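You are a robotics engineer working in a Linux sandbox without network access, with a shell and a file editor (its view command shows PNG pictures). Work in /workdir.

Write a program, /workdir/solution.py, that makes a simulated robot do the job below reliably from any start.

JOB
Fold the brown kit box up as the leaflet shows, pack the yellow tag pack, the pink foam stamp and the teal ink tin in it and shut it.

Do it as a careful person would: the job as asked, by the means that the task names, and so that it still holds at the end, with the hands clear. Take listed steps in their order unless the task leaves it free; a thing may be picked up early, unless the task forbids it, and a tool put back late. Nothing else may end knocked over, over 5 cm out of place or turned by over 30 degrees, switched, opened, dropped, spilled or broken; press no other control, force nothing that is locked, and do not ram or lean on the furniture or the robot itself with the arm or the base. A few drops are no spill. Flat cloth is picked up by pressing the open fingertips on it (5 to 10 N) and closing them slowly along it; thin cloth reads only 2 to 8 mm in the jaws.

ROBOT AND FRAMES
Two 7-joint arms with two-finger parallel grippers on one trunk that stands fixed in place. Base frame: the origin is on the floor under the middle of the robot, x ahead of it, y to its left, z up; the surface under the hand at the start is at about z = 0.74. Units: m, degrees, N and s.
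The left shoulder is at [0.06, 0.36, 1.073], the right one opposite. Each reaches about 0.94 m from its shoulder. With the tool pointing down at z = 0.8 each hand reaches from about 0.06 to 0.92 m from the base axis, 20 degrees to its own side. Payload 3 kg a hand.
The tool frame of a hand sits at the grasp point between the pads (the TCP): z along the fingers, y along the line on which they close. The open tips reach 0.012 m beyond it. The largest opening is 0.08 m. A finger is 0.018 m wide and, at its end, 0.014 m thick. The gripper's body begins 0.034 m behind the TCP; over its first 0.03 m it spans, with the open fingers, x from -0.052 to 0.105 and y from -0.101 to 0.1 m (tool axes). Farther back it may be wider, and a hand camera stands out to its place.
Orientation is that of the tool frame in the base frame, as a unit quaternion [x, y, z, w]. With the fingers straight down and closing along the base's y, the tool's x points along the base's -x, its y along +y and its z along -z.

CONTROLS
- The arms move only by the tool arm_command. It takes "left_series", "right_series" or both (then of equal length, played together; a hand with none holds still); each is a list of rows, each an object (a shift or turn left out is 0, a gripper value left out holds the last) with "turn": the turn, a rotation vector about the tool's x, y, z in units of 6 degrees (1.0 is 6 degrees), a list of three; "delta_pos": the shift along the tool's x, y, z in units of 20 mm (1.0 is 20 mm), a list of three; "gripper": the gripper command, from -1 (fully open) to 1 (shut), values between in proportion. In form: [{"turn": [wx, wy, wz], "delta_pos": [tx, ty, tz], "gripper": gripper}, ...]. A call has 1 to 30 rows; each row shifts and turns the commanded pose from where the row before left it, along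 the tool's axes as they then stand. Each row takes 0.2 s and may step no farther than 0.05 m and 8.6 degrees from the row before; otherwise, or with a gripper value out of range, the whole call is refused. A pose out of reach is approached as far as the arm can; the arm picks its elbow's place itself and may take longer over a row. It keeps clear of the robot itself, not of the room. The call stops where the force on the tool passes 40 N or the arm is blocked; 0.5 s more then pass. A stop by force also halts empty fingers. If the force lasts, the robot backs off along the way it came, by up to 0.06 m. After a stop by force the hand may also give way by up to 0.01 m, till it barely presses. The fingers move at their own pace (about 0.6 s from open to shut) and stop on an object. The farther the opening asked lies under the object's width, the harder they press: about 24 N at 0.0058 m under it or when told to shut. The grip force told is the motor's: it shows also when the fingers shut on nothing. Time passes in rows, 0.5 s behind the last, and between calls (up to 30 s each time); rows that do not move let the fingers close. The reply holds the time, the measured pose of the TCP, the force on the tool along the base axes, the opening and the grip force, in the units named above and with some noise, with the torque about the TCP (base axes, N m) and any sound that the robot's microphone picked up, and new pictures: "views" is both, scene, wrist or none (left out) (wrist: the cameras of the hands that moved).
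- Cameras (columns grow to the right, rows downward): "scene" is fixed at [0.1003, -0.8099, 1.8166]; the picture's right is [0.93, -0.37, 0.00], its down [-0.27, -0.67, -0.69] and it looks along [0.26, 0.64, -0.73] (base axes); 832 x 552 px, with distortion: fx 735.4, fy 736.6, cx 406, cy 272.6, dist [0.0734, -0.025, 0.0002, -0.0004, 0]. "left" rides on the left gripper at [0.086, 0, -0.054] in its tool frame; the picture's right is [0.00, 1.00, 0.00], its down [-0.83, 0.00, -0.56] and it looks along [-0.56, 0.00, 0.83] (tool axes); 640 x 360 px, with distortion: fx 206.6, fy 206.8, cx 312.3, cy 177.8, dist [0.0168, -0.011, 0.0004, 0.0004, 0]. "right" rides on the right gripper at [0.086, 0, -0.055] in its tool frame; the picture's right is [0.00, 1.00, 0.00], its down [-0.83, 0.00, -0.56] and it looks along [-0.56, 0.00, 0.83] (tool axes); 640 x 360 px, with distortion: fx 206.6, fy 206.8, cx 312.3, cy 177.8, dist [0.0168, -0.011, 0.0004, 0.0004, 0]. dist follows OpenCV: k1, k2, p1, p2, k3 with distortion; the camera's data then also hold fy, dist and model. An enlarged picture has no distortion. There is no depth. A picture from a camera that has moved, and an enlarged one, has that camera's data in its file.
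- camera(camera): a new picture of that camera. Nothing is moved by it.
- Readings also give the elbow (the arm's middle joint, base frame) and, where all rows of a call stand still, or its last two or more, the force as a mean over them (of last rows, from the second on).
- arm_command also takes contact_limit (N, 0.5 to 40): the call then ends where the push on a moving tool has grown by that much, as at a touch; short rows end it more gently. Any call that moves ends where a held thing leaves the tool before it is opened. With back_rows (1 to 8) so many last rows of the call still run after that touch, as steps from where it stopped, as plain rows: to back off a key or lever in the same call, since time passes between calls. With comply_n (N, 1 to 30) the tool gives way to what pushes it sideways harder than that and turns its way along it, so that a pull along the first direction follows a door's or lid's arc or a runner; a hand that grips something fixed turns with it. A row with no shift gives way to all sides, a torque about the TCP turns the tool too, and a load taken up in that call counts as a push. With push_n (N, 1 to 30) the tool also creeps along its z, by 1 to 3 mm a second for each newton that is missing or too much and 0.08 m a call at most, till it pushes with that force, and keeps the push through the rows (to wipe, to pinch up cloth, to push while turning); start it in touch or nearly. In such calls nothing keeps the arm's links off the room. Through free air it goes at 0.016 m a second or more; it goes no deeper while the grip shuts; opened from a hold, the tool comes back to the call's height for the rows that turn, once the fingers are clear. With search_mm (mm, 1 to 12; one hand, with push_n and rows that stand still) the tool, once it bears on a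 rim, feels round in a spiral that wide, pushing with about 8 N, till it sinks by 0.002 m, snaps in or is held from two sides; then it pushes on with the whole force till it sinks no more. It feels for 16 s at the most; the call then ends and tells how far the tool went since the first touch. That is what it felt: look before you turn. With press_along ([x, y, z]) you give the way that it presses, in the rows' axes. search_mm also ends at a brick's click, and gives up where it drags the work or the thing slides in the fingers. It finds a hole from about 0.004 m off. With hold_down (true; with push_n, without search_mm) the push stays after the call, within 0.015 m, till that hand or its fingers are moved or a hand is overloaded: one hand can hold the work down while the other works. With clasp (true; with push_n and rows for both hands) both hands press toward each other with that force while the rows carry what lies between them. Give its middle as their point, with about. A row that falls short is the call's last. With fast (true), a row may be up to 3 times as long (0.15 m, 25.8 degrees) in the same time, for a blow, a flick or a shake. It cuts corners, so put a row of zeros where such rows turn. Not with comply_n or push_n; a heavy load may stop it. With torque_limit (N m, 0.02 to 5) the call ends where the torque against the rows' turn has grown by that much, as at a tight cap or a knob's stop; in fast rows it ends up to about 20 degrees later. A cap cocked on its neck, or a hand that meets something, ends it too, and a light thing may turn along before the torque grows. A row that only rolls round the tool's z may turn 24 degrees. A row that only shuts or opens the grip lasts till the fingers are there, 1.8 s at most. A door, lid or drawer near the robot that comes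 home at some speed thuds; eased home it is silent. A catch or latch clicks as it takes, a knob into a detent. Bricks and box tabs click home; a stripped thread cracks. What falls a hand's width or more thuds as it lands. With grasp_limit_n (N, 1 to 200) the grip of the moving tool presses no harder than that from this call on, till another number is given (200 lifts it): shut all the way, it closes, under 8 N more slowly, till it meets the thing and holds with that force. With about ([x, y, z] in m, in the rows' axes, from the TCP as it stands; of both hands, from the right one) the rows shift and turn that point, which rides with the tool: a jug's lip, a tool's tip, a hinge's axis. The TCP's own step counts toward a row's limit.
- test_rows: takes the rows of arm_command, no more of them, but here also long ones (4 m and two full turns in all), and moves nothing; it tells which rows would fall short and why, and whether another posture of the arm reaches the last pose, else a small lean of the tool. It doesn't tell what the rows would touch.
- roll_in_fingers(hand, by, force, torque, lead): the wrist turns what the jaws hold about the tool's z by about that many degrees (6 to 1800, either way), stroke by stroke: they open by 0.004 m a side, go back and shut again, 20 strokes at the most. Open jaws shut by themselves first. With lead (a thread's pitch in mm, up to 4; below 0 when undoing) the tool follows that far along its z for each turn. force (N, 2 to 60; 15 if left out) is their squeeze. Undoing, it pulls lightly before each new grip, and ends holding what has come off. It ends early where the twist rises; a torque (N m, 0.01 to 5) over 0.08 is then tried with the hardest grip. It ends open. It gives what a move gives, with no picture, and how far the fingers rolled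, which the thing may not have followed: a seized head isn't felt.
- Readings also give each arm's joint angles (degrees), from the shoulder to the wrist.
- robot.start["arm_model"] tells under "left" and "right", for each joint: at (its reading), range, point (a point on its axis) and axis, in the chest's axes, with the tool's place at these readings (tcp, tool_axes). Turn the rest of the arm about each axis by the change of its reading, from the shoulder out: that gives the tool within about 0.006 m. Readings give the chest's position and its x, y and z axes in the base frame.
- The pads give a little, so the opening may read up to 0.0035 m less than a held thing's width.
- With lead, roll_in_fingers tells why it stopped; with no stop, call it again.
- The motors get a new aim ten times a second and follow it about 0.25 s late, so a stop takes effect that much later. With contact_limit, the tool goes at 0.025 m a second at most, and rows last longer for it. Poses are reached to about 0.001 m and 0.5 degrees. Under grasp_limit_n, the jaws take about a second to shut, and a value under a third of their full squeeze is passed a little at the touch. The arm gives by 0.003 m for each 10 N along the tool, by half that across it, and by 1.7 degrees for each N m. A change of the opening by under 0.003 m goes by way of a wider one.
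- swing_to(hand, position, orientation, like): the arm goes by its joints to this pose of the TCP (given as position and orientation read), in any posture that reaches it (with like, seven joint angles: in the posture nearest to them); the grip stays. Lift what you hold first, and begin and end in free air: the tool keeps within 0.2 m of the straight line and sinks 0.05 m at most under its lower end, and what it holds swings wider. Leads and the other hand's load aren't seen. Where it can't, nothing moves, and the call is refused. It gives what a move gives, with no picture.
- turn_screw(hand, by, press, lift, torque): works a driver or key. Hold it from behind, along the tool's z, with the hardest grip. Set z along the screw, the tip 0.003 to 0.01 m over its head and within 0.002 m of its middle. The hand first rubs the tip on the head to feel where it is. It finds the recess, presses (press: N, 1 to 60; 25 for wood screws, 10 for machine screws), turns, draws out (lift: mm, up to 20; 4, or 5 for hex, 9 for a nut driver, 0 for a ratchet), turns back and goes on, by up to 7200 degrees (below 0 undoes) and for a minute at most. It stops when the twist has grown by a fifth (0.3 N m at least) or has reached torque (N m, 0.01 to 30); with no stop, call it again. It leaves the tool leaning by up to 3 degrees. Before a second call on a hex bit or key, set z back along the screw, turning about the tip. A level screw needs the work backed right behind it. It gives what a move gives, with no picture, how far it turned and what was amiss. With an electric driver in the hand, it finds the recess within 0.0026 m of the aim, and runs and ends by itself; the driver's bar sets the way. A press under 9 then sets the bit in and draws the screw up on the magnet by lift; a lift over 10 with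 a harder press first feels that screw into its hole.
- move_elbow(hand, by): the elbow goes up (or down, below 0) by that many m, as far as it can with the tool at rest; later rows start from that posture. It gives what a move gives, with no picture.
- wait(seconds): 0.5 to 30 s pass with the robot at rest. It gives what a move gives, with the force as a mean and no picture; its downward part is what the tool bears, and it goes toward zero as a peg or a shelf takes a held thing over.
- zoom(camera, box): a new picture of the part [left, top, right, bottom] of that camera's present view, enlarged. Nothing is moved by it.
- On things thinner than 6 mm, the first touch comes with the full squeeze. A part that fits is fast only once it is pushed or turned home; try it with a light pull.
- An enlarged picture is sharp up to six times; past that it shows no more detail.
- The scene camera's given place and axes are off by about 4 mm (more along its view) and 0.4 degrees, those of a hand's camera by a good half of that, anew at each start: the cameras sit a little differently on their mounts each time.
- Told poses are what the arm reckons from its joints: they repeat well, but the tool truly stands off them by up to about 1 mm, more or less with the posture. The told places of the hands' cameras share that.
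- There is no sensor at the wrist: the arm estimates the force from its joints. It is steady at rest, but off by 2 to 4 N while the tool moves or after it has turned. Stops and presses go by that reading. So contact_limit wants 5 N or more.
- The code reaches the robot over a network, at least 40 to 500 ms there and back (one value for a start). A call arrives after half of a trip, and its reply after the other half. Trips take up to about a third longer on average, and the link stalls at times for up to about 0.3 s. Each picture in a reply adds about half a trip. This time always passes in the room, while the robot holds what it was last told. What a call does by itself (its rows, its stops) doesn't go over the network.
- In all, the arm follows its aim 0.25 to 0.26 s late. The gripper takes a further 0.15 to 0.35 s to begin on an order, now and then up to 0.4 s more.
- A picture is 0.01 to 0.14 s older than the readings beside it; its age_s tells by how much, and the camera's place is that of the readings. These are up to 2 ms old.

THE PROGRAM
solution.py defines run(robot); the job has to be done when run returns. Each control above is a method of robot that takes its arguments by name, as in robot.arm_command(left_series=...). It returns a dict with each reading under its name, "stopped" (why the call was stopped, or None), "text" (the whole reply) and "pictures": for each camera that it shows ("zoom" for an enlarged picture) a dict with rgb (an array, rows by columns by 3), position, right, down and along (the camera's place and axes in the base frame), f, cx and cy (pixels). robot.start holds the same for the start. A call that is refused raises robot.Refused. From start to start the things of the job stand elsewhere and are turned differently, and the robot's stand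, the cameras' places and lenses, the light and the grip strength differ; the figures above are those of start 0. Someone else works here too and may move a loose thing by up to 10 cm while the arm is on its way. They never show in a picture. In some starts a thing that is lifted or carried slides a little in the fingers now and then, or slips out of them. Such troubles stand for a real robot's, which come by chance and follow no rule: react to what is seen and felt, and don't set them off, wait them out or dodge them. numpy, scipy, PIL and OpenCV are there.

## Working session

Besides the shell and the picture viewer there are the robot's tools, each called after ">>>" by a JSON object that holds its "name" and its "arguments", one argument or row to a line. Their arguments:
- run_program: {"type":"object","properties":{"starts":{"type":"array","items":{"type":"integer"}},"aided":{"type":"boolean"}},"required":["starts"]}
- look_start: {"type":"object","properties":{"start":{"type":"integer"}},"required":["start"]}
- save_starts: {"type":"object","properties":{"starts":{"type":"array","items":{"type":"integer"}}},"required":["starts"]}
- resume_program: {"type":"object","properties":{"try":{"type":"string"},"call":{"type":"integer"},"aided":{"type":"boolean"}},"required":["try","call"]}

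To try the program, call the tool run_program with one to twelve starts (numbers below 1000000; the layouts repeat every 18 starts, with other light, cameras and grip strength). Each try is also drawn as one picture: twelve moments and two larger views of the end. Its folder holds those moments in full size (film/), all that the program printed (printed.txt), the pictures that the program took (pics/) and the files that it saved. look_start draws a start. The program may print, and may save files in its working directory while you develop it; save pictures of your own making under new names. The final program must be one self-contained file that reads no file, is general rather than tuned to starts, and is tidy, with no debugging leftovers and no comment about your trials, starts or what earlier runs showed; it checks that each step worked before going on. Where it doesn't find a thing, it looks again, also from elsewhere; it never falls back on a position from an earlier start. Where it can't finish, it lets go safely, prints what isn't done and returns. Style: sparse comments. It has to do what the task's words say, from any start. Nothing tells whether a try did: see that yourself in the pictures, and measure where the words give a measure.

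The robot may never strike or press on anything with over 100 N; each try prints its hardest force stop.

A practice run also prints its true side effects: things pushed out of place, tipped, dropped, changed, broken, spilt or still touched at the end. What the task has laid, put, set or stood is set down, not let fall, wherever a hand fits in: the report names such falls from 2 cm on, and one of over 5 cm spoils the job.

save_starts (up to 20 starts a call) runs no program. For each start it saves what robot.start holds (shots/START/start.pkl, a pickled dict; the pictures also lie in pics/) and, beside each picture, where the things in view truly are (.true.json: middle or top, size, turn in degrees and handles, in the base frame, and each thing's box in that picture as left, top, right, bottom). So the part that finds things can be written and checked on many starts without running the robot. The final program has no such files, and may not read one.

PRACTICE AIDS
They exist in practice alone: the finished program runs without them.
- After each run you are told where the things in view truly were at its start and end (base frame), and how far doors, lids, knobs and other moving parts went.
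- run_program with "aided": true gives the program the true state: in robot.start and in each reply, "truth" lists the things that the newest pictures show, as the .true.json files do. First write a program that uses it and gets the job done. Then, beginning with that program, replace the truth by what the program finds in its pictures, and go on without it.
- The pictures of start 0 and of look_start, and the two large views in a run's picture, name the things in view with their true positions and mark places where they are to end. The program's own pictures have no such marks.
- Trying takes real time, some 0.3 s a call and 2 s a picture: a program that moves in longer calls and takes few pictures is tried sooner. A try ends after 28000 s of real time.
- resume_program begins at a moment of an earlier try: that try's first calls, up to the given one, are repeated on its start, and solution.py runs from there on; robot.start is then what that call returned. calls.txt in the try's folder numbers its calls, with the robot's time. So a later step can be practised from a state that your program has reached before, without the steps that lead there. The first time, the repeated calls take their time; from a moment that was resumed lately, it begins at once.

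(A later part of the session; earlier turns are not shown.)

```bash
cd /workdir/dev; cat c_steps.py
```

```text
# ---------------------------------------------------------------- folding

def fingertip(hand, side, point, lean, roll, outer=False, back=0.0, twist=0):
    """The open hand with the low edge of its +X (side 1) or -X finger on a point."""
    spot = (HALF_FINGER, SIDE[hand] * side * (OPEN / 2 + FINGER * outer), -back)
    return touch(point, outward(hand, lean, roll, twist), OPEN, spot)


def behind_wall(hand, side, hinge, length, y, angle, roll, lean, inset=0.002, below=0.008):
    """The outer finger's pad behind a side wall or wing that stands at this angle."""
    s, c = sincos(angle)
    r, back = (length - inset, below) if angle + roll <= 90 else (length - 0.011, 0)
    return fingertip(hand, side, (side * (hinge + r * c + HALF * s), y, HALF + r * s - HALF * c), lean, side * roll, back=back)


def scoop(pad):
    """The way of a pad that presses on an overhanging edge and lifts it to 45 degrees."""
    return [pad(angle, roll, inset=inset, below=below) for angle, roll, below, inset in
            ((0, 8, .003, .005), (5, 15, .004, .005), (10, 20, .005, .004), (20, 20, .007, .003), (30, 20, .008, .002), (45, 20, .008, .002))]


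def pinch(hand, side, y, z=0.03, width=None, lean=12, out=0.0):
    return touch((side * (SIDE_X + out), y, z), outward(hand, lean), width)


def ear_pose(hand, side, angle, gap=0.0, out=0.0):
    """Shut fingers behind an ear of the hand's own end."""
    s, c = sincos(angle)
    along, normal = np.array([-side * s, SIDE[hand] * c]), np.array([side * c, SIDE[hand] * s])
    clear = FINGER * abs(normal[0]) + HALF_FINGER * abs(normal[1]) + HALF + gap
    x, y = np.array([side * (SIDE_X + out), SIDE[hand] * EAR_Y]) + 0.045 * along + clear * normal
    return touch((x, y, 0.028), outward(hand, 15 if hand == "left" else 20), 0.0)


def fork(x, y, z, roll, width, spot):
    """The left hand closing along Y."""
    return touch((x, y, z), rot(EX, -roll) @ facing(180), width, spot)


def behind_end(x, hinge_y, length, angle, gap=0.0, deep=0.009, inset=0.011, lean=25):
    """The shut right hand behind a panel that points to -Y when it lies flat."""
    s, c = sincos(angle)
    r, back = (length + gap, deep) if angle + lean <= 90 else (length - inset, 0)
    return touch((x, hinge_y - r * c - HALF * s, HALF + r * s - HALF * c), outward("right", lean), 0.0, (-HALF_FINGER, 0, -back))


def on_lid(lid, x, r, depth, wall=90):
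    """The point r along the lid from its hinge and `depth` toward its inside."""
    s, c = sincos(lid + wall - 90)
    hinge = np.array([x, BACK_Y - WALL * sincos(wall)[1], HALF + WALL * sincos(wall)[0]])
    return hinge + r * np.array([0, s, c]) + depth * np.array([0, c, -s])


def on_wing(angle):
    s, c = sincos(angle)
    return WING_X + 0.027 * c + HALF * s, 0.027 * s - HALF * c


def vee(lid, wing, r=0.114, wall=90, roll=None, x=None):
    """The open right hand: one fingertip on the lid, the other on the far wing."""
    wing_x, depth = on_wing(wing)
    s, c = sincos(lid + wall - 90)
    inward = np.array([0, c, -s])
    roll = np.degrees(np.arcsin((depth + 0.0027) / OPEN)) if roll is None else roll
    R = facing(-90, np.clip(82 - lid, 18, 48)) @ rot(EX, -roll)
    off = HALF + HALF_FINGER * abs(inward @ R[:, 0]) + FINGER * max(0, inward @ R[:, 1])
    return touch(on_lid(lid, wing_x - OPEN * sincos(roll)[1] if x is None else x, r, -off, wall), R, OPEN, (0, OPEN / 2, 0))


def poke(lid, wing, out=0.0):
    """The shut left hand with a corner of its tips on the near wing."""
    R = facing(170, 23)
    x, depth = on_wing(wing)
    corner = max(((a, b, 0) for a in (-HALF_FINGER, HALF_FINGER) for b in (-FINGER, FINGER)), key=lambda spot: R[0] @ spot)
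    return touch(on_lid(lid, -x - out, 0.122, depth), R, 0.0, corner)


def on_flap(lid, flap):
    """The shut left hand on the flap's outside, no lower than just over the front wall."""
    s, c = sincos(flap - 90)
    root, point = on_lid(lid, -0.035, LID + HALF, 0), on_lid(lid, -0.035, LID + HALF - 0.038 * s, 0.038 * c)
    point = root + (point - root) * min(1, (root[2] - 0.0675) / (root[2] - point[2]))
    return touch(point, outward("left", 27), 0.0, (-HALF_FINGER, 0, 0))


class Folder:
    """The leaflet's steps. Each starts with the hands above the box and leaves them free."""

    def __init__(self, rig, eyes):
        self.rig, self.eyes, self.go = rig, eyes, rig.go

    def farness(self):
        return np.clip((self.rig.origin[0] - 0.46) / 0.18, 0, 1)

    def hold_side(self, hand, side, y, lean):
        """Pinch a side wall and press the box on the board by it."""
        def at(z, width, out=0.0):
            return {hand: pinch(hand, side, y, z, width, lean, out)}
        self.go(**at(0.09, 0.05, 0.006))
        self.rig.settle(hand)
        self.go(**at(0.03, 0.05, 0.006))
        self.go(hold=3, **at(0.03, 0.0))
        self.go(step=0.004, **at(0.026, None))
        log(self.rig, "held %s" % self.rig.width(hand), "Ls Rs")  #D
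        if not 0.0012 < self.rig.width(hand) < 0.006:
            raise Hitch("the side wall is not between the fingers")

    def let_go(self, hand, width=0.03):
        self.rig.release(hand, width)
        self.go(**{hand: above(self.rig.aimed(hand), 0.07)})

    def shove(self, distance):
        """Push the flat blank toward the robot, away from the leaflet and out over the board's edge."""
        R = facing(180, 11)

        def both(dx, z):
            return {"left": touch((FRONT_HALF + dx, 0.156, z), R, 0.0, (HALF_FINGER, 0, 0)),
                    "right": touch((WING_X + WING + dx, -0.254, z), R, 0.0, (HALF_FINGER, 0, 0))}
        self.go(**both(0.007, 0.1))
        self.rig.settle("left")
        self.go(**both(0.007, 0.008))
        self.go(step=0.002, hold=1, **both(0.007, 0.0005))
        self.go(step=0.008, **both(-distance, 0.0005))
        log(self.rig, "pushed", "")  #D
        self.go(**both(0.007 - distance, 0.1))
        self.rig.origin = self.rig.origin - distance * self.rig.axes[:, 0]

    def far_side(self):
        """Pressing the overhanging edge tips the far edge up for the other hand."""
        far = self.farness()
        lean, roll = 8 + 8 * far, 20 - 6 * far

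        def pad(angle, roll, **where):
            return behind_wall("left", 1, SIDE_X, SIDE_LENGTH, 0.04, angle, roll, 15 + 10 * far, **where)
        press = fingertip("right", -1, (-0.138, -0.04, -0.007), lean, -6.2, outer=True)
        ready = pad(14, roll - 5, inset=-0.010, below=0.009)
        self.go(left=[above(ready, 0.06), above(ready, 0.008)], right=[above(press, 0.06), above(press, 0.016)])
        self.go(left=ready, right=press, step=0.002, hold=1)
        log(self.rig, "seesaw", "Ls Rs")  #D
        self.go(left=pad(14, roll - 5, inset=0.003, below=0.009), step=0.003)
        self.go(right=fingertip("right", 1, (-0.044, -0.04, -0.007), lean, 2), step=0.002, turn=1.5, hold=1)
        log(self.rig, "hold", "Ls Rs")  #D
        self.go(left=[pad(a, roll, inset=0.003) for a in arc(14, 45)], step=0.004, turn=3)
        self.go(left=[pad(a, np.interp(a, (45, 100), (roll, 20))) for a in arc(45, 156)], step=0.01)
        log(self.rig, "top", "Ls Rs")  #D
        self.rig.wait(5)
        self.go(left=[pad(a, 20) for a in arc(156, 80, 12)], step=0.02)

    def near_side(self):
        def pad(angle, roll, **where):
            return behind_wall("right", -1, SIDE_X, SIDE_LENGTH, -0.06, angle, roll, 8 + 8 * self.farness(), **where)
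        pin = fingertip("left", -1, (0.022, 0.058, -0.012), 18, -12, outer=True, twist=-10)
        ready = pad(0, 8, inset=-0.008, below=0.003)
        self.go(left=[above(pin, 0.08), above(pin, 0.015)], right=[above(ready, 0.06), above(ready, 0.008)])
        self.go(left=pin, right=ready, step=0.002, hold=1)
        log(self.rig, "pin", "Ls Rs")  #D
        self.go(right=scoop(pad), step=0.003, turn=3)
        log(self.rig, "45", "Ls Rs")  #D
        self.go(right=[pad(a, 20) for a in arc(45, 156)], step=0.01)
        log(self.rig, "top", "Ls Rs")  #D
        self.rig.wait(5)
        self.go(right=[pad(a, 20) for a in arc(156, 80, 12)], step=0.02)

    def ear(self, hand, side, top, out=0.0):
        """Bend an ear well past square, so that it springs back to square."""
        ready = ear_pose(hand, side, -35, gap=0.005)
        self.go(**{hand: [above(ready, 0.06), ready]})
        self.go(step=0.012, **{hand: [ear_pose(hand, side, a, out=out * max(0, a - 90) / (top - 90)) for a in arc(-35, top, 10)]})
        log(self.rig, "top", "Lfe Rfe" if hand == "left" else "Lbe Rbe")  #D
        self.rig.wait(4)
        back = [ear_pose(hand, side, a) for a in arc(top, 70, 15)]
        self.go(step=0.02, **{hand: back + [above(back[-1], 0.06)]})

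    def front_ears(self):
        self.hold_side("right", 1, -0.04, 12)
        if self.eyes.angle["near front ear"] < 70:
            self.ear("left", -1, 145, out=0.005)
        if self.eyes.angle["far front ear"] < 70:
            self.ear("left", 1, 145)
        self.let_go("right")

    def front_wall(self):
        """Raise the front wall, roll its top and the inner wall over the ears and click the tabs home."""
        angle = self.eyes.angle

        def astride(y, z, roll, width=0.044):
            return fork(-0.05, y, z, roll, width, (0, 0.022, 0))
        self.hold_side("right", 1, -0.04, 12)
        if angle["wall top"] + angle["inner wall"] < 60:
            self.roll_over(angle["front wall"] + (angle["wall top"] + angle["inner wall"]) / 2)
        else:
            self.right_curl(angle["front wall"])
        log(self.rig, "over", "Lfe Rfe Fw Wt Iw")  #D
        self.go(left=[astride(*at) for at in ((.0865, .046, 18), (.0855, .040, 15), (.085, .034, 12), (.085, .028, 8),
                                             (.085, .022, 4), (.085, .016, 0), (.1, .014, 0))], step=0.003, turn=3)
        log(self.rig, "down", "Lfe Rfe Fw Wt Iw")  #D
        self.latch()
        self.rig.release("left", 0.024)
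        self.go(left=[fork(-0.05, 0.078, 0.07, 0, None, (0, 0, 0)), fork(-0.04, 0.14, 0.09, 0, None, (0, 0, 0))])
        self.let_go("right")

    def roll_over(self, start):
        """Stand the straight strip of front wall and inner wall up and bend it over the ears."""
        def behind(x, angle, gap=0.0):
            s, c = sincos(angle)
            r, back = (FRONT_CHAIN + gap, 0.013) if angle <= 68 else (FRONT_CHAIN - 0.013, 0)
            return fork(x, FRONT_Y + r * c + HALF * s, HALF + r * s - HALF * c, 22, 0.0, (0, -FINGER, -back))

        def under(gap):
            return fork(0.06, 0.199 + gap, 0.046, 22, 0.0, (0, -FINGER, -0.013))

        def over(angle):
            s, c = sincos(angle)
            r = 0.05 - 0.006 * angle / 62
            return fork(-0.05, FRONT_Y - r * s + HALF * c, HALF + WALL + r * c + HALF * s, 20, 0.044, (0, -0.022 - FINGER, 0))
        self.go(left=above(under(0.018), 0.08))
        self.rig.settle("left")
        if start < 25:
            self.go(left=under(0.016), right=pinch("right", 1, -0.04, 0.068, lean=19), step=0.01)
            log(self.rig, "lifted", "Fw Wt Iw")  #D
            self.go(left=under(-0.002), step=0.004)
            self.go(left=behind(0.06, 23, -0.002), right=pinch("right", 1, -0.04, 0.026), step=0.004, hold=1, contact_limit=28)
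            log(self.rig, "lowered", "Fw Wt Iw")  #D
        else:
            self.go(left=[under(0.016), behind(0.06, 23, -0.002)], step=0.02)
        self.go(left=[behind(0.06, a) for a in arc(23, 70, 5)], step=0.01)
        self.go(left=[behind(-0.05, a) for a in (70, *arc(70, 90, 5))], step=0.02)
        self.go(left=over(0), hold=3)
        self.go(left=[over(a) for a in arc(0, 62, 6)] + [fork(-0.05, 0.0875, 0.054, 20, 0.044, (0, 0.022, 0))], step=0.008)

    def right_curl(self, start):
        """Stand up a front wall whose inner wall is already bent over."""
        def behind(angle, gap=0.0, width=OPEN):
            s, c = sincos(angle)
            r = WALL + 0.002 + gap
            return fork(-0.05, FRONT_Y + r * c + 0.003 * s, HALF + r * s, 20, width, (0, width / 2, -0.009))
        start = min(start, 65)
        self.go(left=[above(behind(start, 0.015), 0.06), behind(start, 0.015)])
        self.go(left=[behind(a) for a in (start, *arc(start, 90))], step=0.006)
        self.go(left=[behind(90, width=width) for width in arc(OPEN, 0.044, 0.004)], hold=2)

    def latch(self):
        """Squeeze the two walls together and press on their top; rocking lifts the tabs on their way over the base."""
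        rig = self.rig

        def squeeze(roll, z=0.0135, width=0.0):
            return fork(-0.05, 0.0782, z, roll, width, (0, 0, 0))
        for _ in range(3):
            self.go(left=squeeze(-2), hold=5, grasp_limit_n=200)
            log(rig, "squeeze %s %s" % (rig.width("left"), rig.heard), "Fw Wt Iw")  #D
            if rig.width("left") < 0.005:
                raise Hitch("the front wall is not between the fingers")
            for _ in range(5):
                if rig.width("left") > 0.0105:
                    self.go(left=[squeeze(6)] * 3 + [squeeze(-1)], turn=2, hold=1)
                    log(rig, "rock %s %s" % (rig.width("left"), rig.heard), "Fw Wt Iw")  #D
            self.go(left=squeeze(0), hold=3, grasp_limit_n=7)
            self.go(left=squeeze(0, 0.001), step=0.002, hold=4)
            log(rig, "palm %s %s" % (rig.width("left"), rig.heard), "Fw Wt Iw")  #D
            self.go(left=squeeze(0, 0.008), hold=3, grasp_limit_n=200)
            log(rig, "firm %s %s" % (rig.width("left"), rig.heard), "Fw Wt Iw")  #D
            if rig.heard.count("click") >= 2:
                return
            self.go(left=squeeze(0, width=0.02), hold=3)

    def back_ears(self):
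        self.hold_side("left", 1, 0.05, 15)
        if self.eyes.angle["near back ear"] < 75:
            self.ear("right", -1, 158)
        if self.eyes.angle["far back ear"] < 75:
            self.ear("right", 1, 160)
        self.let_go("left")

    def carry(self, hand, side, origin, yaw):
        """Slide the box to a place on the board by a side wall."""
        self.hold_side(hand, side, *((0.05, 15) if hand == "left" else (-0.04, 12)))
        held = self.rig.measured(hand)
        self.go(**{hand: above(held, 0.001)})
        self.rig.origin, self.rig.axes = origin, rot(EZ, yaw)
        self.go(step=0.015, turn=2, **{hand: [above(held, 0.001), held]})
        self.let_go(hand)

    def far_wing(self):
        roll = 20 - 4 * self.farness()

        def pad(angle, roll, **where):
            return behind_wall("right", 1, WING_X, WING, -0.26, angle, roll, 18, **where)

        def press(z, roll):
            return fingertip("left", -1, (-0.130, -0.198, z), 6, roll, outer=True, twist=30)
        ready = pad(16, roll - 5, inset=-0.010, below=0.009)
        self.go(left=above(press(-0.008, -6.2), 0.11), right=above(ready, 0.08))
        for hand in HANDS:
            self.rig.settle(hand)
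        self.go(left=above(press(-0.008, -6.2), 0.016), right=above(ready, 0.008))
        self.go(left=press(-0.008, -6.2), right=ready, step=0.002, hold=1)
        log(self.rig, "seesaw", "Lid Lw Rw")  #D
        self.go(right=pad(16, roll - 5, inset=0.003, below=0.009), step=0.003)
        self.go(left=press(-0.004, 2), step=0.002, turn=1.5, hold=1)
        log(self.rig, "hold", "Lid Lw Rw")  #D
        self.go(right=[pad(a, roll, inset=0.003) for a in arc(16, 45)], step=0.004, turn=3)
        self.go(right=[pad(a, roll) for a in arc(45, 102)], step=0.01)
        log(self.rig, "top", "Lid Lw Rw")  #D
        self.rig.wait(4)
        self.go(right=[pad(a, roll) for a in arc(102, 48, 12)], step=0.02)

    def pin_lid(self):
        pin = fingertip("right", -1, (0.0, -0.283, -0.007), 22, -8, outer=True, twist=-15)
        self.go(right=above(pin, 0.07))
        self.rig.settle("right")
        self.go(right=above(pin, 0.015))
        self.go(right=pin, step=0.002, hold=1)
        self.rig.bear("right", 26)
        log(self.rig, "pin", "Lid Lw Rw")  #D

    def near_wing(self):
        def pad(angle, roll, lean=2, **where):
            return behind_wall("left", -1, WING_X, WING, -0.192, angle, roll, lean, **where)
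        ready = pad(0, 8, inset=-0.008, below=0.003)
        self.pin_lid()
        self.go(left=[above(ready, 0.10), above(ready, 0.008)])
        self.go(left=[ready] + scoop(pad), step=0.003, turn=3)
        log(self.rig, "45", "Lid Lw Rw")  #D
        self.go(left=[pad(a, 20, 10) for a in arc(45, 106)], step=0.01)
        log(self.rig, "top", "Lid Lw Rw")  #D
        self.rig.wait(4)
        self.go(left=[pad(a, 20, 7) for a in arc(106, 48, 12)], step=0.02)

    def start_flap(self):
        """Lift the lid by its near wing to get under the flap."""
        def on_near_wing(z, width, roll=0):
            return touch((-WING_X, -0.2, z), outward("left", 7, roll), width)

        def behind(angle, gap=0.0):
            return behind_end(-0.052, FLAP_Y, FLAP, angle, gap)
        self.pin_lid()
        self.go(left=[on_near_wing(0.10, 0.07), on_near_wing(0.007, 0.07)])
        self.go(left=on_near_wing(0.007, 0.0), hold=3)
        log(self.rig, "pinched %s" % self.rig.width("left"), "Lid Rw Fl")  #D
        pin = self.rig.aimed("right")
        self.rig.ease("right")
        self.go(right=[above(pin, 0.02), moved(pin, 0, -0.05, 0.03, width=0.0), above(behind(20, 0.02), 0.01)])
        self.go(left=on_near_wing(0.03, None), right=behind(20, 0.02), step=0.006)
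        self.go(right=behind(20, 0.002), step=0.004)
        log(self.rig, "under", "Lid Rw Fl")  #D
        self.go(left=on_near_wing(-0.003, None, 3), right=behind(20, -0.005), step=0.003, hold=1)
        log(self.rig, "lowered", "Lid Rw Fl")  #D
        self.go(right=[behind(a, np.interp(a, (20, 45, 65), (-0.005, -0.002, 0))) for a in arc(20, 88, 5)], step=0.005)
        self.go(right=[behind(a) for a in arc(88, 66, 10)] + [behind(40, 0.012)], step=0.01)
        self.let_go("left", 0.06)

    def crease_flap(self):
        """Upright fingers that slide down the flap bend it over without lifting the lid."""
        def behind(angle, gap=0.0):
            return behind_end(-0.052, FLAP_Y, FLAP, angle, gap, np.interp(angle, (42, 85), (0.006, 0.014)), 0.014, lean=0)
        self.hold_side("left", -1, 0.05, 15)
        self.go(right=[above(behind(35, 0.014), 0.06), behind(35, 0.014)])
        self.go(right=[behind(a) for a in arc(35, 160)], step=0.008)
        log(self.rig, "top", "Lid Fl")  #D
        self.rig.wait(4)
        self.go(right=[behind(a) for a in arc(150, 75, 12)] + [behind(50, 0.015)], step=0.02)
        self.let_go("left")

    def back_wall(self):
        """Tip the box to get under the lid's end, then raise the lid and with it the back wall."""
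        def behind(angle, gap=-0.001):
            return behind_end(-0.083, BACK_Y, WALL + LID + HALF, angle, gap, 0.013, 0.013)

        def bend(lid, wall=90):
            return touch(on_lid(lid, -0.083, 0.141, -HALF, wall), outward("right", 25), 0.0, (-HALF_FINGER, 0, 0))
        self.hold_side("left", -1, 0.05, 15)
        self.go(right=[above(behind(6.5, 0.035), 0.08), above(behind(6.5, 0.035), 0.02), behind(6.5, 0.018)])
        self.go(left=pinch("left", -1, 0.05, 0.05, lean=21), step=0.006, turn=2)
        self.go(right=behind(6.5, 0.002), step=0.004)
        log(self.rig, "under", "Bw Lid")  #D
        self.go(left=pinch("left", -1, 0.05, 0.024, lean=15), right=behind(7), step=0.003, turn=1.5, hold=1, contact_limit=28)
        log(self.rig, "lowered", "Bw Lid")  #D
        self.go(right=[behind(a) for a in arc(7, 90, 4)] + [bend(a) for a in arc(0, 27, 5)], step=0.015)
        log(self.rig, "top", "Bw Lid Lbe Rbe")  #D
        self.rig.wait(4)
        self.go(right=[bend(np.interp(a, (50, 90), (8, 27)), a) for a in arc(90, 30, 8)], step=0.03)
        self.let_go("left")

    def shut(self):
        """Squeeze the wings inward while the lid comes down, tuck the flap in and press the lid home."""
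        rig = self.rig

        def on_front(z):
            return touch((-0.05, 0.083, z), outward("left", 18), 0.0, (HALF_FINGER, 0, 0))

        def raising(wall):
            return vee(np.interp(wall, (50, 90), (8, 20)), 35, np.interp(wall, (60, 90), (0.122, 0.114)), wall)

        def pressing(lid, r=0.105):
            return vee(lid, 90, r, roll=-5, x=0.02)

        def squeezing(stations):
            return {"left": [poke(*at) for at in stations], "right": [vee(*at) for at in stations]}
        self.go(left=[on_front(0.08), on_front(0.064)], right=[moved(raising(25), 0, -0.02, 0.1), raising(25)], hold=1)
        self.go(left=on_front(0.046), step=0.003)
        stage(rig, "shut1", Bw=90, Lid=30)  #D
        self.go(right=[raising(a) for a in arc(25, 90, 8)] + [vee(a, 35) for a in (26, 32, 37)], step=0.025)
        log(rig, "up", "Bw Lid Lw Rw")  #D
        rig.wait(3)
        self.go(right=[vee(a, 35) for a in (32, 27)], step=0.012)
        self.go(left=on_front(0.062), step=0.003)
        self.go(left=[on_front(0.066), touch((-0.14, 0.06, 0.10), rot(EZ, 160) @ rot(EY, 12) @ rot(EZ, -160) @ facing(140), 0.0),
                      poke(27, 35, 0.02), poke(27, 35)])
        stage(rig, "shut2", Lw=105, Rw=105)  #D
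        self.go(**squeezing([(27, wing) for wing in arc(35, 113, 8)]))
        log(rig, "squeezed", "Bw Lid Lw Rw")  #D
        stage(rig, "shut3", Lid=45)  #D
        self.go(step=0.01, **squeezing([(lid, 113) for lid in arc(27, 58, 2)]))
        log(rig, "58", "Bw Lid Lw Rw")  #D
        stage(rig, "rel", Lid=58, Lw=90, Rw=90)  #D
        way = squeezing([(58, wing) for wing in arc(113, 65, 10)])
        self.go(left=way["left"] + [poke(58, 65, 0.02)], right=way["right"] + [pressing(58, 0.114)])
        log(rig, "rel", "Bw Lid Lw Rw")  #D
        stage(rig, "ramp")  #D
        rig.settle("right")
        self.go(left=[touch((-0.135, 0.06, 0.10), facing(130, 6), 0.0), touch((-0.10, 0.115, 0.09), facing(95, 12), 0.0),
                      moved(on_flap(66, 90), dy=0.03)], right=[pressing(58, 0.114), pressing(62, 0.11), pressing(66)])
        self.eyes.follow(self.eyes.look("left"), {**SHUT, "lid": 66})
        log(rig, "followed " + pose_error(self.eyes), "Bw Lid Lw Rw Fl")  #D
        stage(rig, "tuck", Lid=66, Fl=104)  #D
        self.go(left=moved(on_flap(66, 90), dy=0.008), right=pressing(66))
        self.go(left=on_flap(66, 108), step=0.004)
        log(rig, "tuck", "Lid Lw Rw Fl")  #D
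        self.go(left=[on_flap(a, 108) for a in arc(66, 77, 1.5)], right=[pressing(a + 1) for a in arc(66, 77, 1.5)], step=0.01)
        log(rig, "77", "Lid Lw Rw Fl")  #D
        tucked = rig.aimed("left")
        self.go(left=[moved(tucked, dy=0.02), moved(tucked, dy=0.06, dz=0.04)])
        stage(rig, "home", Lid=85)  #D
        self.go(right=[pressing(a) for a in arc(79, 93, 2)], step=0.01, hold=15)
        log(rig, "home", "Bw Lid Lw Rw Fl")  #D
        self.go(right=above(rig.aimed("right"), 0.02), step=0.004)
```

```bash
cd /workdir/dev; cat d_pack.py; ls ../runs/072_start212 ../runs/072_start212/film; ls ../runs/072_start212/pics | wc -l; cat calls.py
```

```text
# ---------------------------------------------------------------- packing

Item = namedtuple("Item", "colour plain half corner height symmetry slot")        # plain: the colour of its other faces
ITEMS = {"yellow tag pack": Item("yellow", "white", (0.024, 0.0425), 0, 0.018, 180, (0.034, -0.003)),
         "pink foam stamp": Item("pink", "wood", (0.0225, 0.0225), 0, 0.020, 90, (-0.034, -0.032)),
         "teal ink tin": Item("teal", "white", (0.024, 0.024), 0.024, 0.021, 10, (-0.034, 0.026))}
Prism = namedtuple("Prism", "centre yaw half top corner")


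def grid(xs, ys, z):
    return [(x, y, z) for x in xs for y in ys]


def underside(width):
    """Points on the hand's lower faces, in tool axes from the middle of its tips."""
    points = grid((-.02, .02), np.linspace(-.101, .101, 11), -.046) + grid((-.052, -.036), (-.016, .016), -.050)
    points += grid((.085, .1, .113), (-.022, .022), -.058)
    for side in (1, -1):
        for out, z in ((0, 0), (FINGER, 0), (FINGER, -.018), (.02, -.033)):
            points += grid((-HALF_FINGER, 0, HALF_FINGER), (side * (width / 2 + out),), z)
    return np.array(points)


def outline_distance(points, half, corner):
    """Signed distance from a rectangle with round corners."""
    q = np.abs(points) - half + corner
    return np.linalg.norm(np.maximum(q, 0), axis=-1) + np.minimum(q.max(-1), 0) - corner


def clearance(points, prism):
    flat = outline_distance(((points - prism.centre) @ rot(EZ, prism.yaw))[:, :2], prism.half, prism.corner)
    rise = points[:, 2] - prism.top
    return (np.hypot(np.maximum(flat, 0), np.maximum(rise, 0)) + np.minimum(np.maximum(flat, rise), 0)).min()


def in_lane(pose):
    """Along the middle of the board the hand can travel and turn clear of the leaflet."""
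    return moved(pose, dx=np.clip(pose.tip[0], -0.034, 0.034) - pose.tip[0])


class Packer:
    """The left hand moves the items."""

    def __init__(self, rig, eyes):
        self.rig, self.eyes, self.go = rig, eyes, rig.go
        self.set_down, self.misses = set(), 0

    def prism(self, name):
        centre, yaw = self.eyes.items[name]
        item, rig = ITEMS[name], self.rig
        return Prism(rig.axes.T @ (centre - rig.origin), yaw - heading(rig.axes), item.half, centre[2] - BOARD_Z + item.height, item.corner)

    def inside(self, name):
        return self.eyes.angle["front wall"] > 70 and (abs(self.prism(name).centre[:2]) < (SIDE_X, EAR_Y)).all()

    def solids(self, name):
        """What the hand has to keep clear of: the other items, the leaflet, the box's walls and its lid."""
        rig, (edge, axes) = self.rig, self.eyes.board
        solids = [self.prism(other) for other in self.eyes.items if other != name]
        leaflet = edge + axes @ (self.eyes.leaflet + 0.105, -0.02, 0)
        solids.append(Prism(rig.axes.T @ (leaflet - rig.origin), heading(rig.axes.T @ axes), (0.09, 0.22), 0.3, 0))
        if self.eyes.angle["front wall"] > 70:
            solids += [Prism(side * SIDE_X * EX, 0, (0.002, 0.084), 0.056, 0) for side in (1, -1)]
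            solids += [Prism(side * EAR_Y * EY, 0, (0.094, 0.005), 0.056, 0) for side in (1, -1)]
            solids.append(Prism(-0.21 * EY, 0, (0.13, 0.09), 0.2, 0))
        return solids

    def stretch(self, pose):
        """How much farther the wrist could go from the shoulder."""
        p, R = self.rig.to_base(pose)
        x, y, z = (p - LEFT_SHOULDER) @ R
        return 0.712 - np.hypot(np.hypot(x, y) - 0.088, z - 0.21)

    def plan_grasp(self, name):
        """The grasp that leaves most room, also to the wall beside the table; the hand leans only to reach far."""
        rig, target, solids = self.rig, self.prism(name), self.solids(name)
        wall = max(0.53, self.eyes.items[name][0][1] + 0.11)
        azimuths = (target.yaw + 105 + np.arange(0, 360, self.eyes.fallen.get(name, ITEMS[name].symmetry))) % 360 - 15
        leans = (0, 8, 15, 22) if self.stretch(touch(target.centre, facing(90))) < 0.01 else (0,)
        options = []
        for azimuth, lean, tilt, play, height in product(azimuths[azimuths < 215], leans, (0, 4, -4, 8, -8), (0.009, 0.005), (0.006, 0.012)):
            pose = touch(target.centre + height * EZ, facing(azimuth, lean) @ rot(EX, tilt), 2 * (target.half[0] + play))
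            points = underside(pose.width) @ pose.R.T + pose.tip
            room = min(wall - (points @ rig.axes[1] + rig.origin[1]).max(), points[:, 2].min() - max(target.centre[2], 0) + 0.003,
                       self.stretch(pose), *(clearance(points, solid) for solid in solids))
            cost = 0.4 * height - 0.5 * play + 3e-4 * abs(tilt) + 0.002 * (lean > 0) + 1e-4 * lean + 1e-5 * abs(azimuth - 100)
            options.append((min(room, 0.006) - cost, room, pose))
        print("plan", name, "room %.0f az %.0f" % ((best := max(options, key=lambda option: option[0]))[1] * 1000, heading(best[2].R)), best[2].tip.round(3), np.degrees(np.arcsin(best[2].R[2, :2])).round())  #D
        return max(options, key=lambda option: option[0])[2]

    def withdraw(self):
        """Up, and to the middle of the board."""
        now = self.rig.aimed("left")
        raised = above(now, max(0, 0.08 - now.tip[2]))
        self.go(left=raised, step=0.02)
        self.go(left=in_lane(raised), step=0.03)

    def travel(self, pose):
        self.withdraw()
        self.go(left=[in_lane(pose), pose], step=0.03)

    def hover(self, pose):
        """Go there with the empty hand, by the joints, so that the elbow stays off the wall."""
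        self.withdraw()
        self.go(left=above(self.rig.aimed("left"), max(0, 0.13 - self.rig.aimed("left").tip[2]))._replace(width=pose.width))
        with suppress(Hitch):
            self.rig.swing("left", above(in_lane(pose), 0.03))
        self.go(left=[in_lane(pose), pose], hold=1)

    def look_again(self, name):
        """How far the item lies from where it was thought to."""
        before = self.prism(name)
        if name not in self.eyes.find_items(self.eyes.look("left")):
            raise Hitch(f"the {name} is no longer there")
        now, turn = self.prism(name), ITEMS[name].symmetry
        print("again", item_error(self.eyes, name), ((now.centre - before.centre) * 1000).round())  #D
        return (now.centre - before.centre)[:2], abs((now.yaw - before.yaw + turn / 2) % turn - turn / 2)

    def holding(self):
        return 0.04 < self.rig.width("left") < 0.053 and self.rig.reply["left_finger_force"] > 5

    def reach(self, name):
        """Look from above and once more just before the grasp, since the item may be moved meanwhile."""
        for _ in range(5):
            self.hover(above(self.plan_grasp(name), 0.1))
            self.rig.settle("left")
            shift, turn = self.look_again(name)
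            if np.linalg.norm(shift) > 0.015 or turn > 15:
                continue
            grasp = self.plan_grasp(name)
            self.go(left=[above(grasp, 0.1), above(grasp, 0.056 if self.inside(name) else 0.025)], hold=2)
            shift, turn = self.look_again(name)
            if np.linalg.norm(shift) < 0.007 and turn < 10:
                self.go(left=grasp, step=0.005, contact_limit=12)
                return
        raise Hitch(f"the {name} does not lie still")

    def lower(self, pose):
        """Down to the pose, or till the first touch."""
        with suppress(Hitch):
            self.go(left=pose, step=0.005, contact_limit=8)

    def pick(self, name):
        self.set_down.discard(name)
        if name in self.eyes.fallen:
            grasp = self.plan_grasp(name)
            self.hover(above(grasp, 0.1))
            self.lower(grasp)
            if self.rig.aimed("left").tip[2] > 0.048 and abs(grasp.R[1, 1]) > 0.4:      # shutting would drag the front wall
                raise Hitch(f"the fingers do not fit round the {name}")
        else:
            self.reach(name)
        self.go(left=moved(self.rig.aimed("left"), width=0.0), hold=3)
        if not self.holding():
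            raise Hitch(f"the {name} is not in the fingers")
        return self.rig.aimed("left")

    def put(self, name, place):
        self.travel(above(place, 0.08 - place.tip[2]))
        if not self.holding():
            raise Hitch(f"the {name} has slipped")
        self.go(left=above(place, 0.008), step=0.005, contact_limit=10)
        self.go(left=place, step=0.004)
        print("low", self.rig.force("left").round())  #D
        self.go(left=moved(place, width=2 * ITEMS[name].half[0] + 0.007), hold=3)
        self.go(left=above(place, 0.08), step=0.02)

    def free_spot(self, name, R, nearest=0.27):
        start = self.prism(name).centre
        others = [self.prism(other) for other in self.eyes.items if other != name]
        shape = np.r_[underside(0.064) @ R.T + 0.006 * EZ, grid((-.024, .024), (-.043, 0, .043), 0)]
        spots = np.array(grid(np.arange(-0.11, 0.08, 0.02), np.arange(nearest, nearest + 0.09, 0.02), 0))
        spots = [spot for spot in spots if (self.rig.origin + self.rig.axes @ spot)[0] > 0.42]
        return max(spots, key=lambda spot: min(0.02, *(clearance(shape + spot, o) for o in others)) - 0.02 * np.linalg.norm(spot - start))

    def lay_flat(self, name):
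        """An item that stood on its edge or leant on the front wall comes to lie flat when it is set down at a slant."""
        R, nearest = (facing(90, 30), 0.16) if self.inside(name) else (facing(90, -30), 0.27)
        place = touch(self.free_spot(name, R, nearest) + 0.015 * EZ, R)
        self.go(left=above(self.pick(name), 0.09), step=0.01)
        self.travel(touch(place.tip + 0.1 * EZ, facing(90)))
        self.go(left=above(place, 0.07), turn=3)
        self.lower(place)
        self.go(left=moved(self.rig.aimed("left"), width=0.07), hold=5)
        self.go(left=[above(self.rig.aimed("left"), 0.07), touch(place.tip + 0.1 * EZ, facing(90))], step=0.02, turn=4)

    def transfer(self, name, slot):
        """Set the item down in its slot; without one, or when grasped at a slant, on a free spot. If that fails, put it back."""
        grasp = self.pick(name)
        lean = -np.degrees(np.arcsin(grasp.R[2, 0]))
        place = np.r_[slot, 2 * HALF] if slot and lean < 4 else self.free_spot(name, facing(90, lean))
        try:
            self.put(name, touch(place + (grasp.tip[2] - self.prism(name).centre[2] + 0.001) * EZ, facing(90, lean)))
        except Hitch:
            if self.holding():
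                self.put(name, grasp)
            raise

    def move(self, name, slot=None):
        self.misses += 1
        if name in self.eyes.fallen and name not in self.set_down:
            self.lay_flat(name)
        else:
            self.transfer(name, slot)
        self.set_down.add(name)
        self.misses = 0

    def in_the_way(self, name):
        """Whether the item lies where the blank will be pushed."""
        edge = np.array(grid(np.linspace(-0.18, 0.092, 40), (0.16, 0.18, 0.199), 0))
        return clearance(edge, self.prism(name)) < 0.005

    def packed(self, name):
        return name in self.set_down and np.linalg.norm(self.prism(name).centre[:2] - ITEMS[name].slot) < 0.012
../runs/072_start212:
calls.txt
film
film.png
pics
printed.txt
solution.py

../runs/072_start212/film:
00_0s.png
01_34s.png
02_64s.png
03_104s.png
04_134s.png
05_191s.png
06_243s.png
07_338s.png
08_421s.png
09_577s.png
10_676s.png
11_765s.png
194
from recs import *
import sys
E=load(sys.argv[1]); T={}; names=sys.argv[4:] or ['brown kit box']
for i,(n,kw,r,tag) in enumerate(E):
    now={t['name']:t for t in r.get('truth') or []}
    if int(sys.argv[2])<=i<=int(sys.argv[3]) and 'left_position' in r:
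        o=[i,n[:4],len(kw.get('left_series') or kw.get('right_series') or []),'t%.0f'%r['time']]
        for h in ('left','right'):
            if h+'_series' in kw or kw.get('hand')==h: o+=[h[0],(np.array(r[h+'_position'])*1000).round().astype(int).tolist(),np.round(r[h+'_force']).astype(int).tolist(),r[h+'_width']]
        o.append((r['stopped'] or '')[:30])
        for k in names:
            t=now.get(k) or now.get('brown kit box '+k)
            if t: o.append((t['now'],) if 'now' in t else (np.round(np.array(t['centre'])*1000).astype(int).tolist(),t['yaw'],t.get('tilt')))
        print(*o)
```

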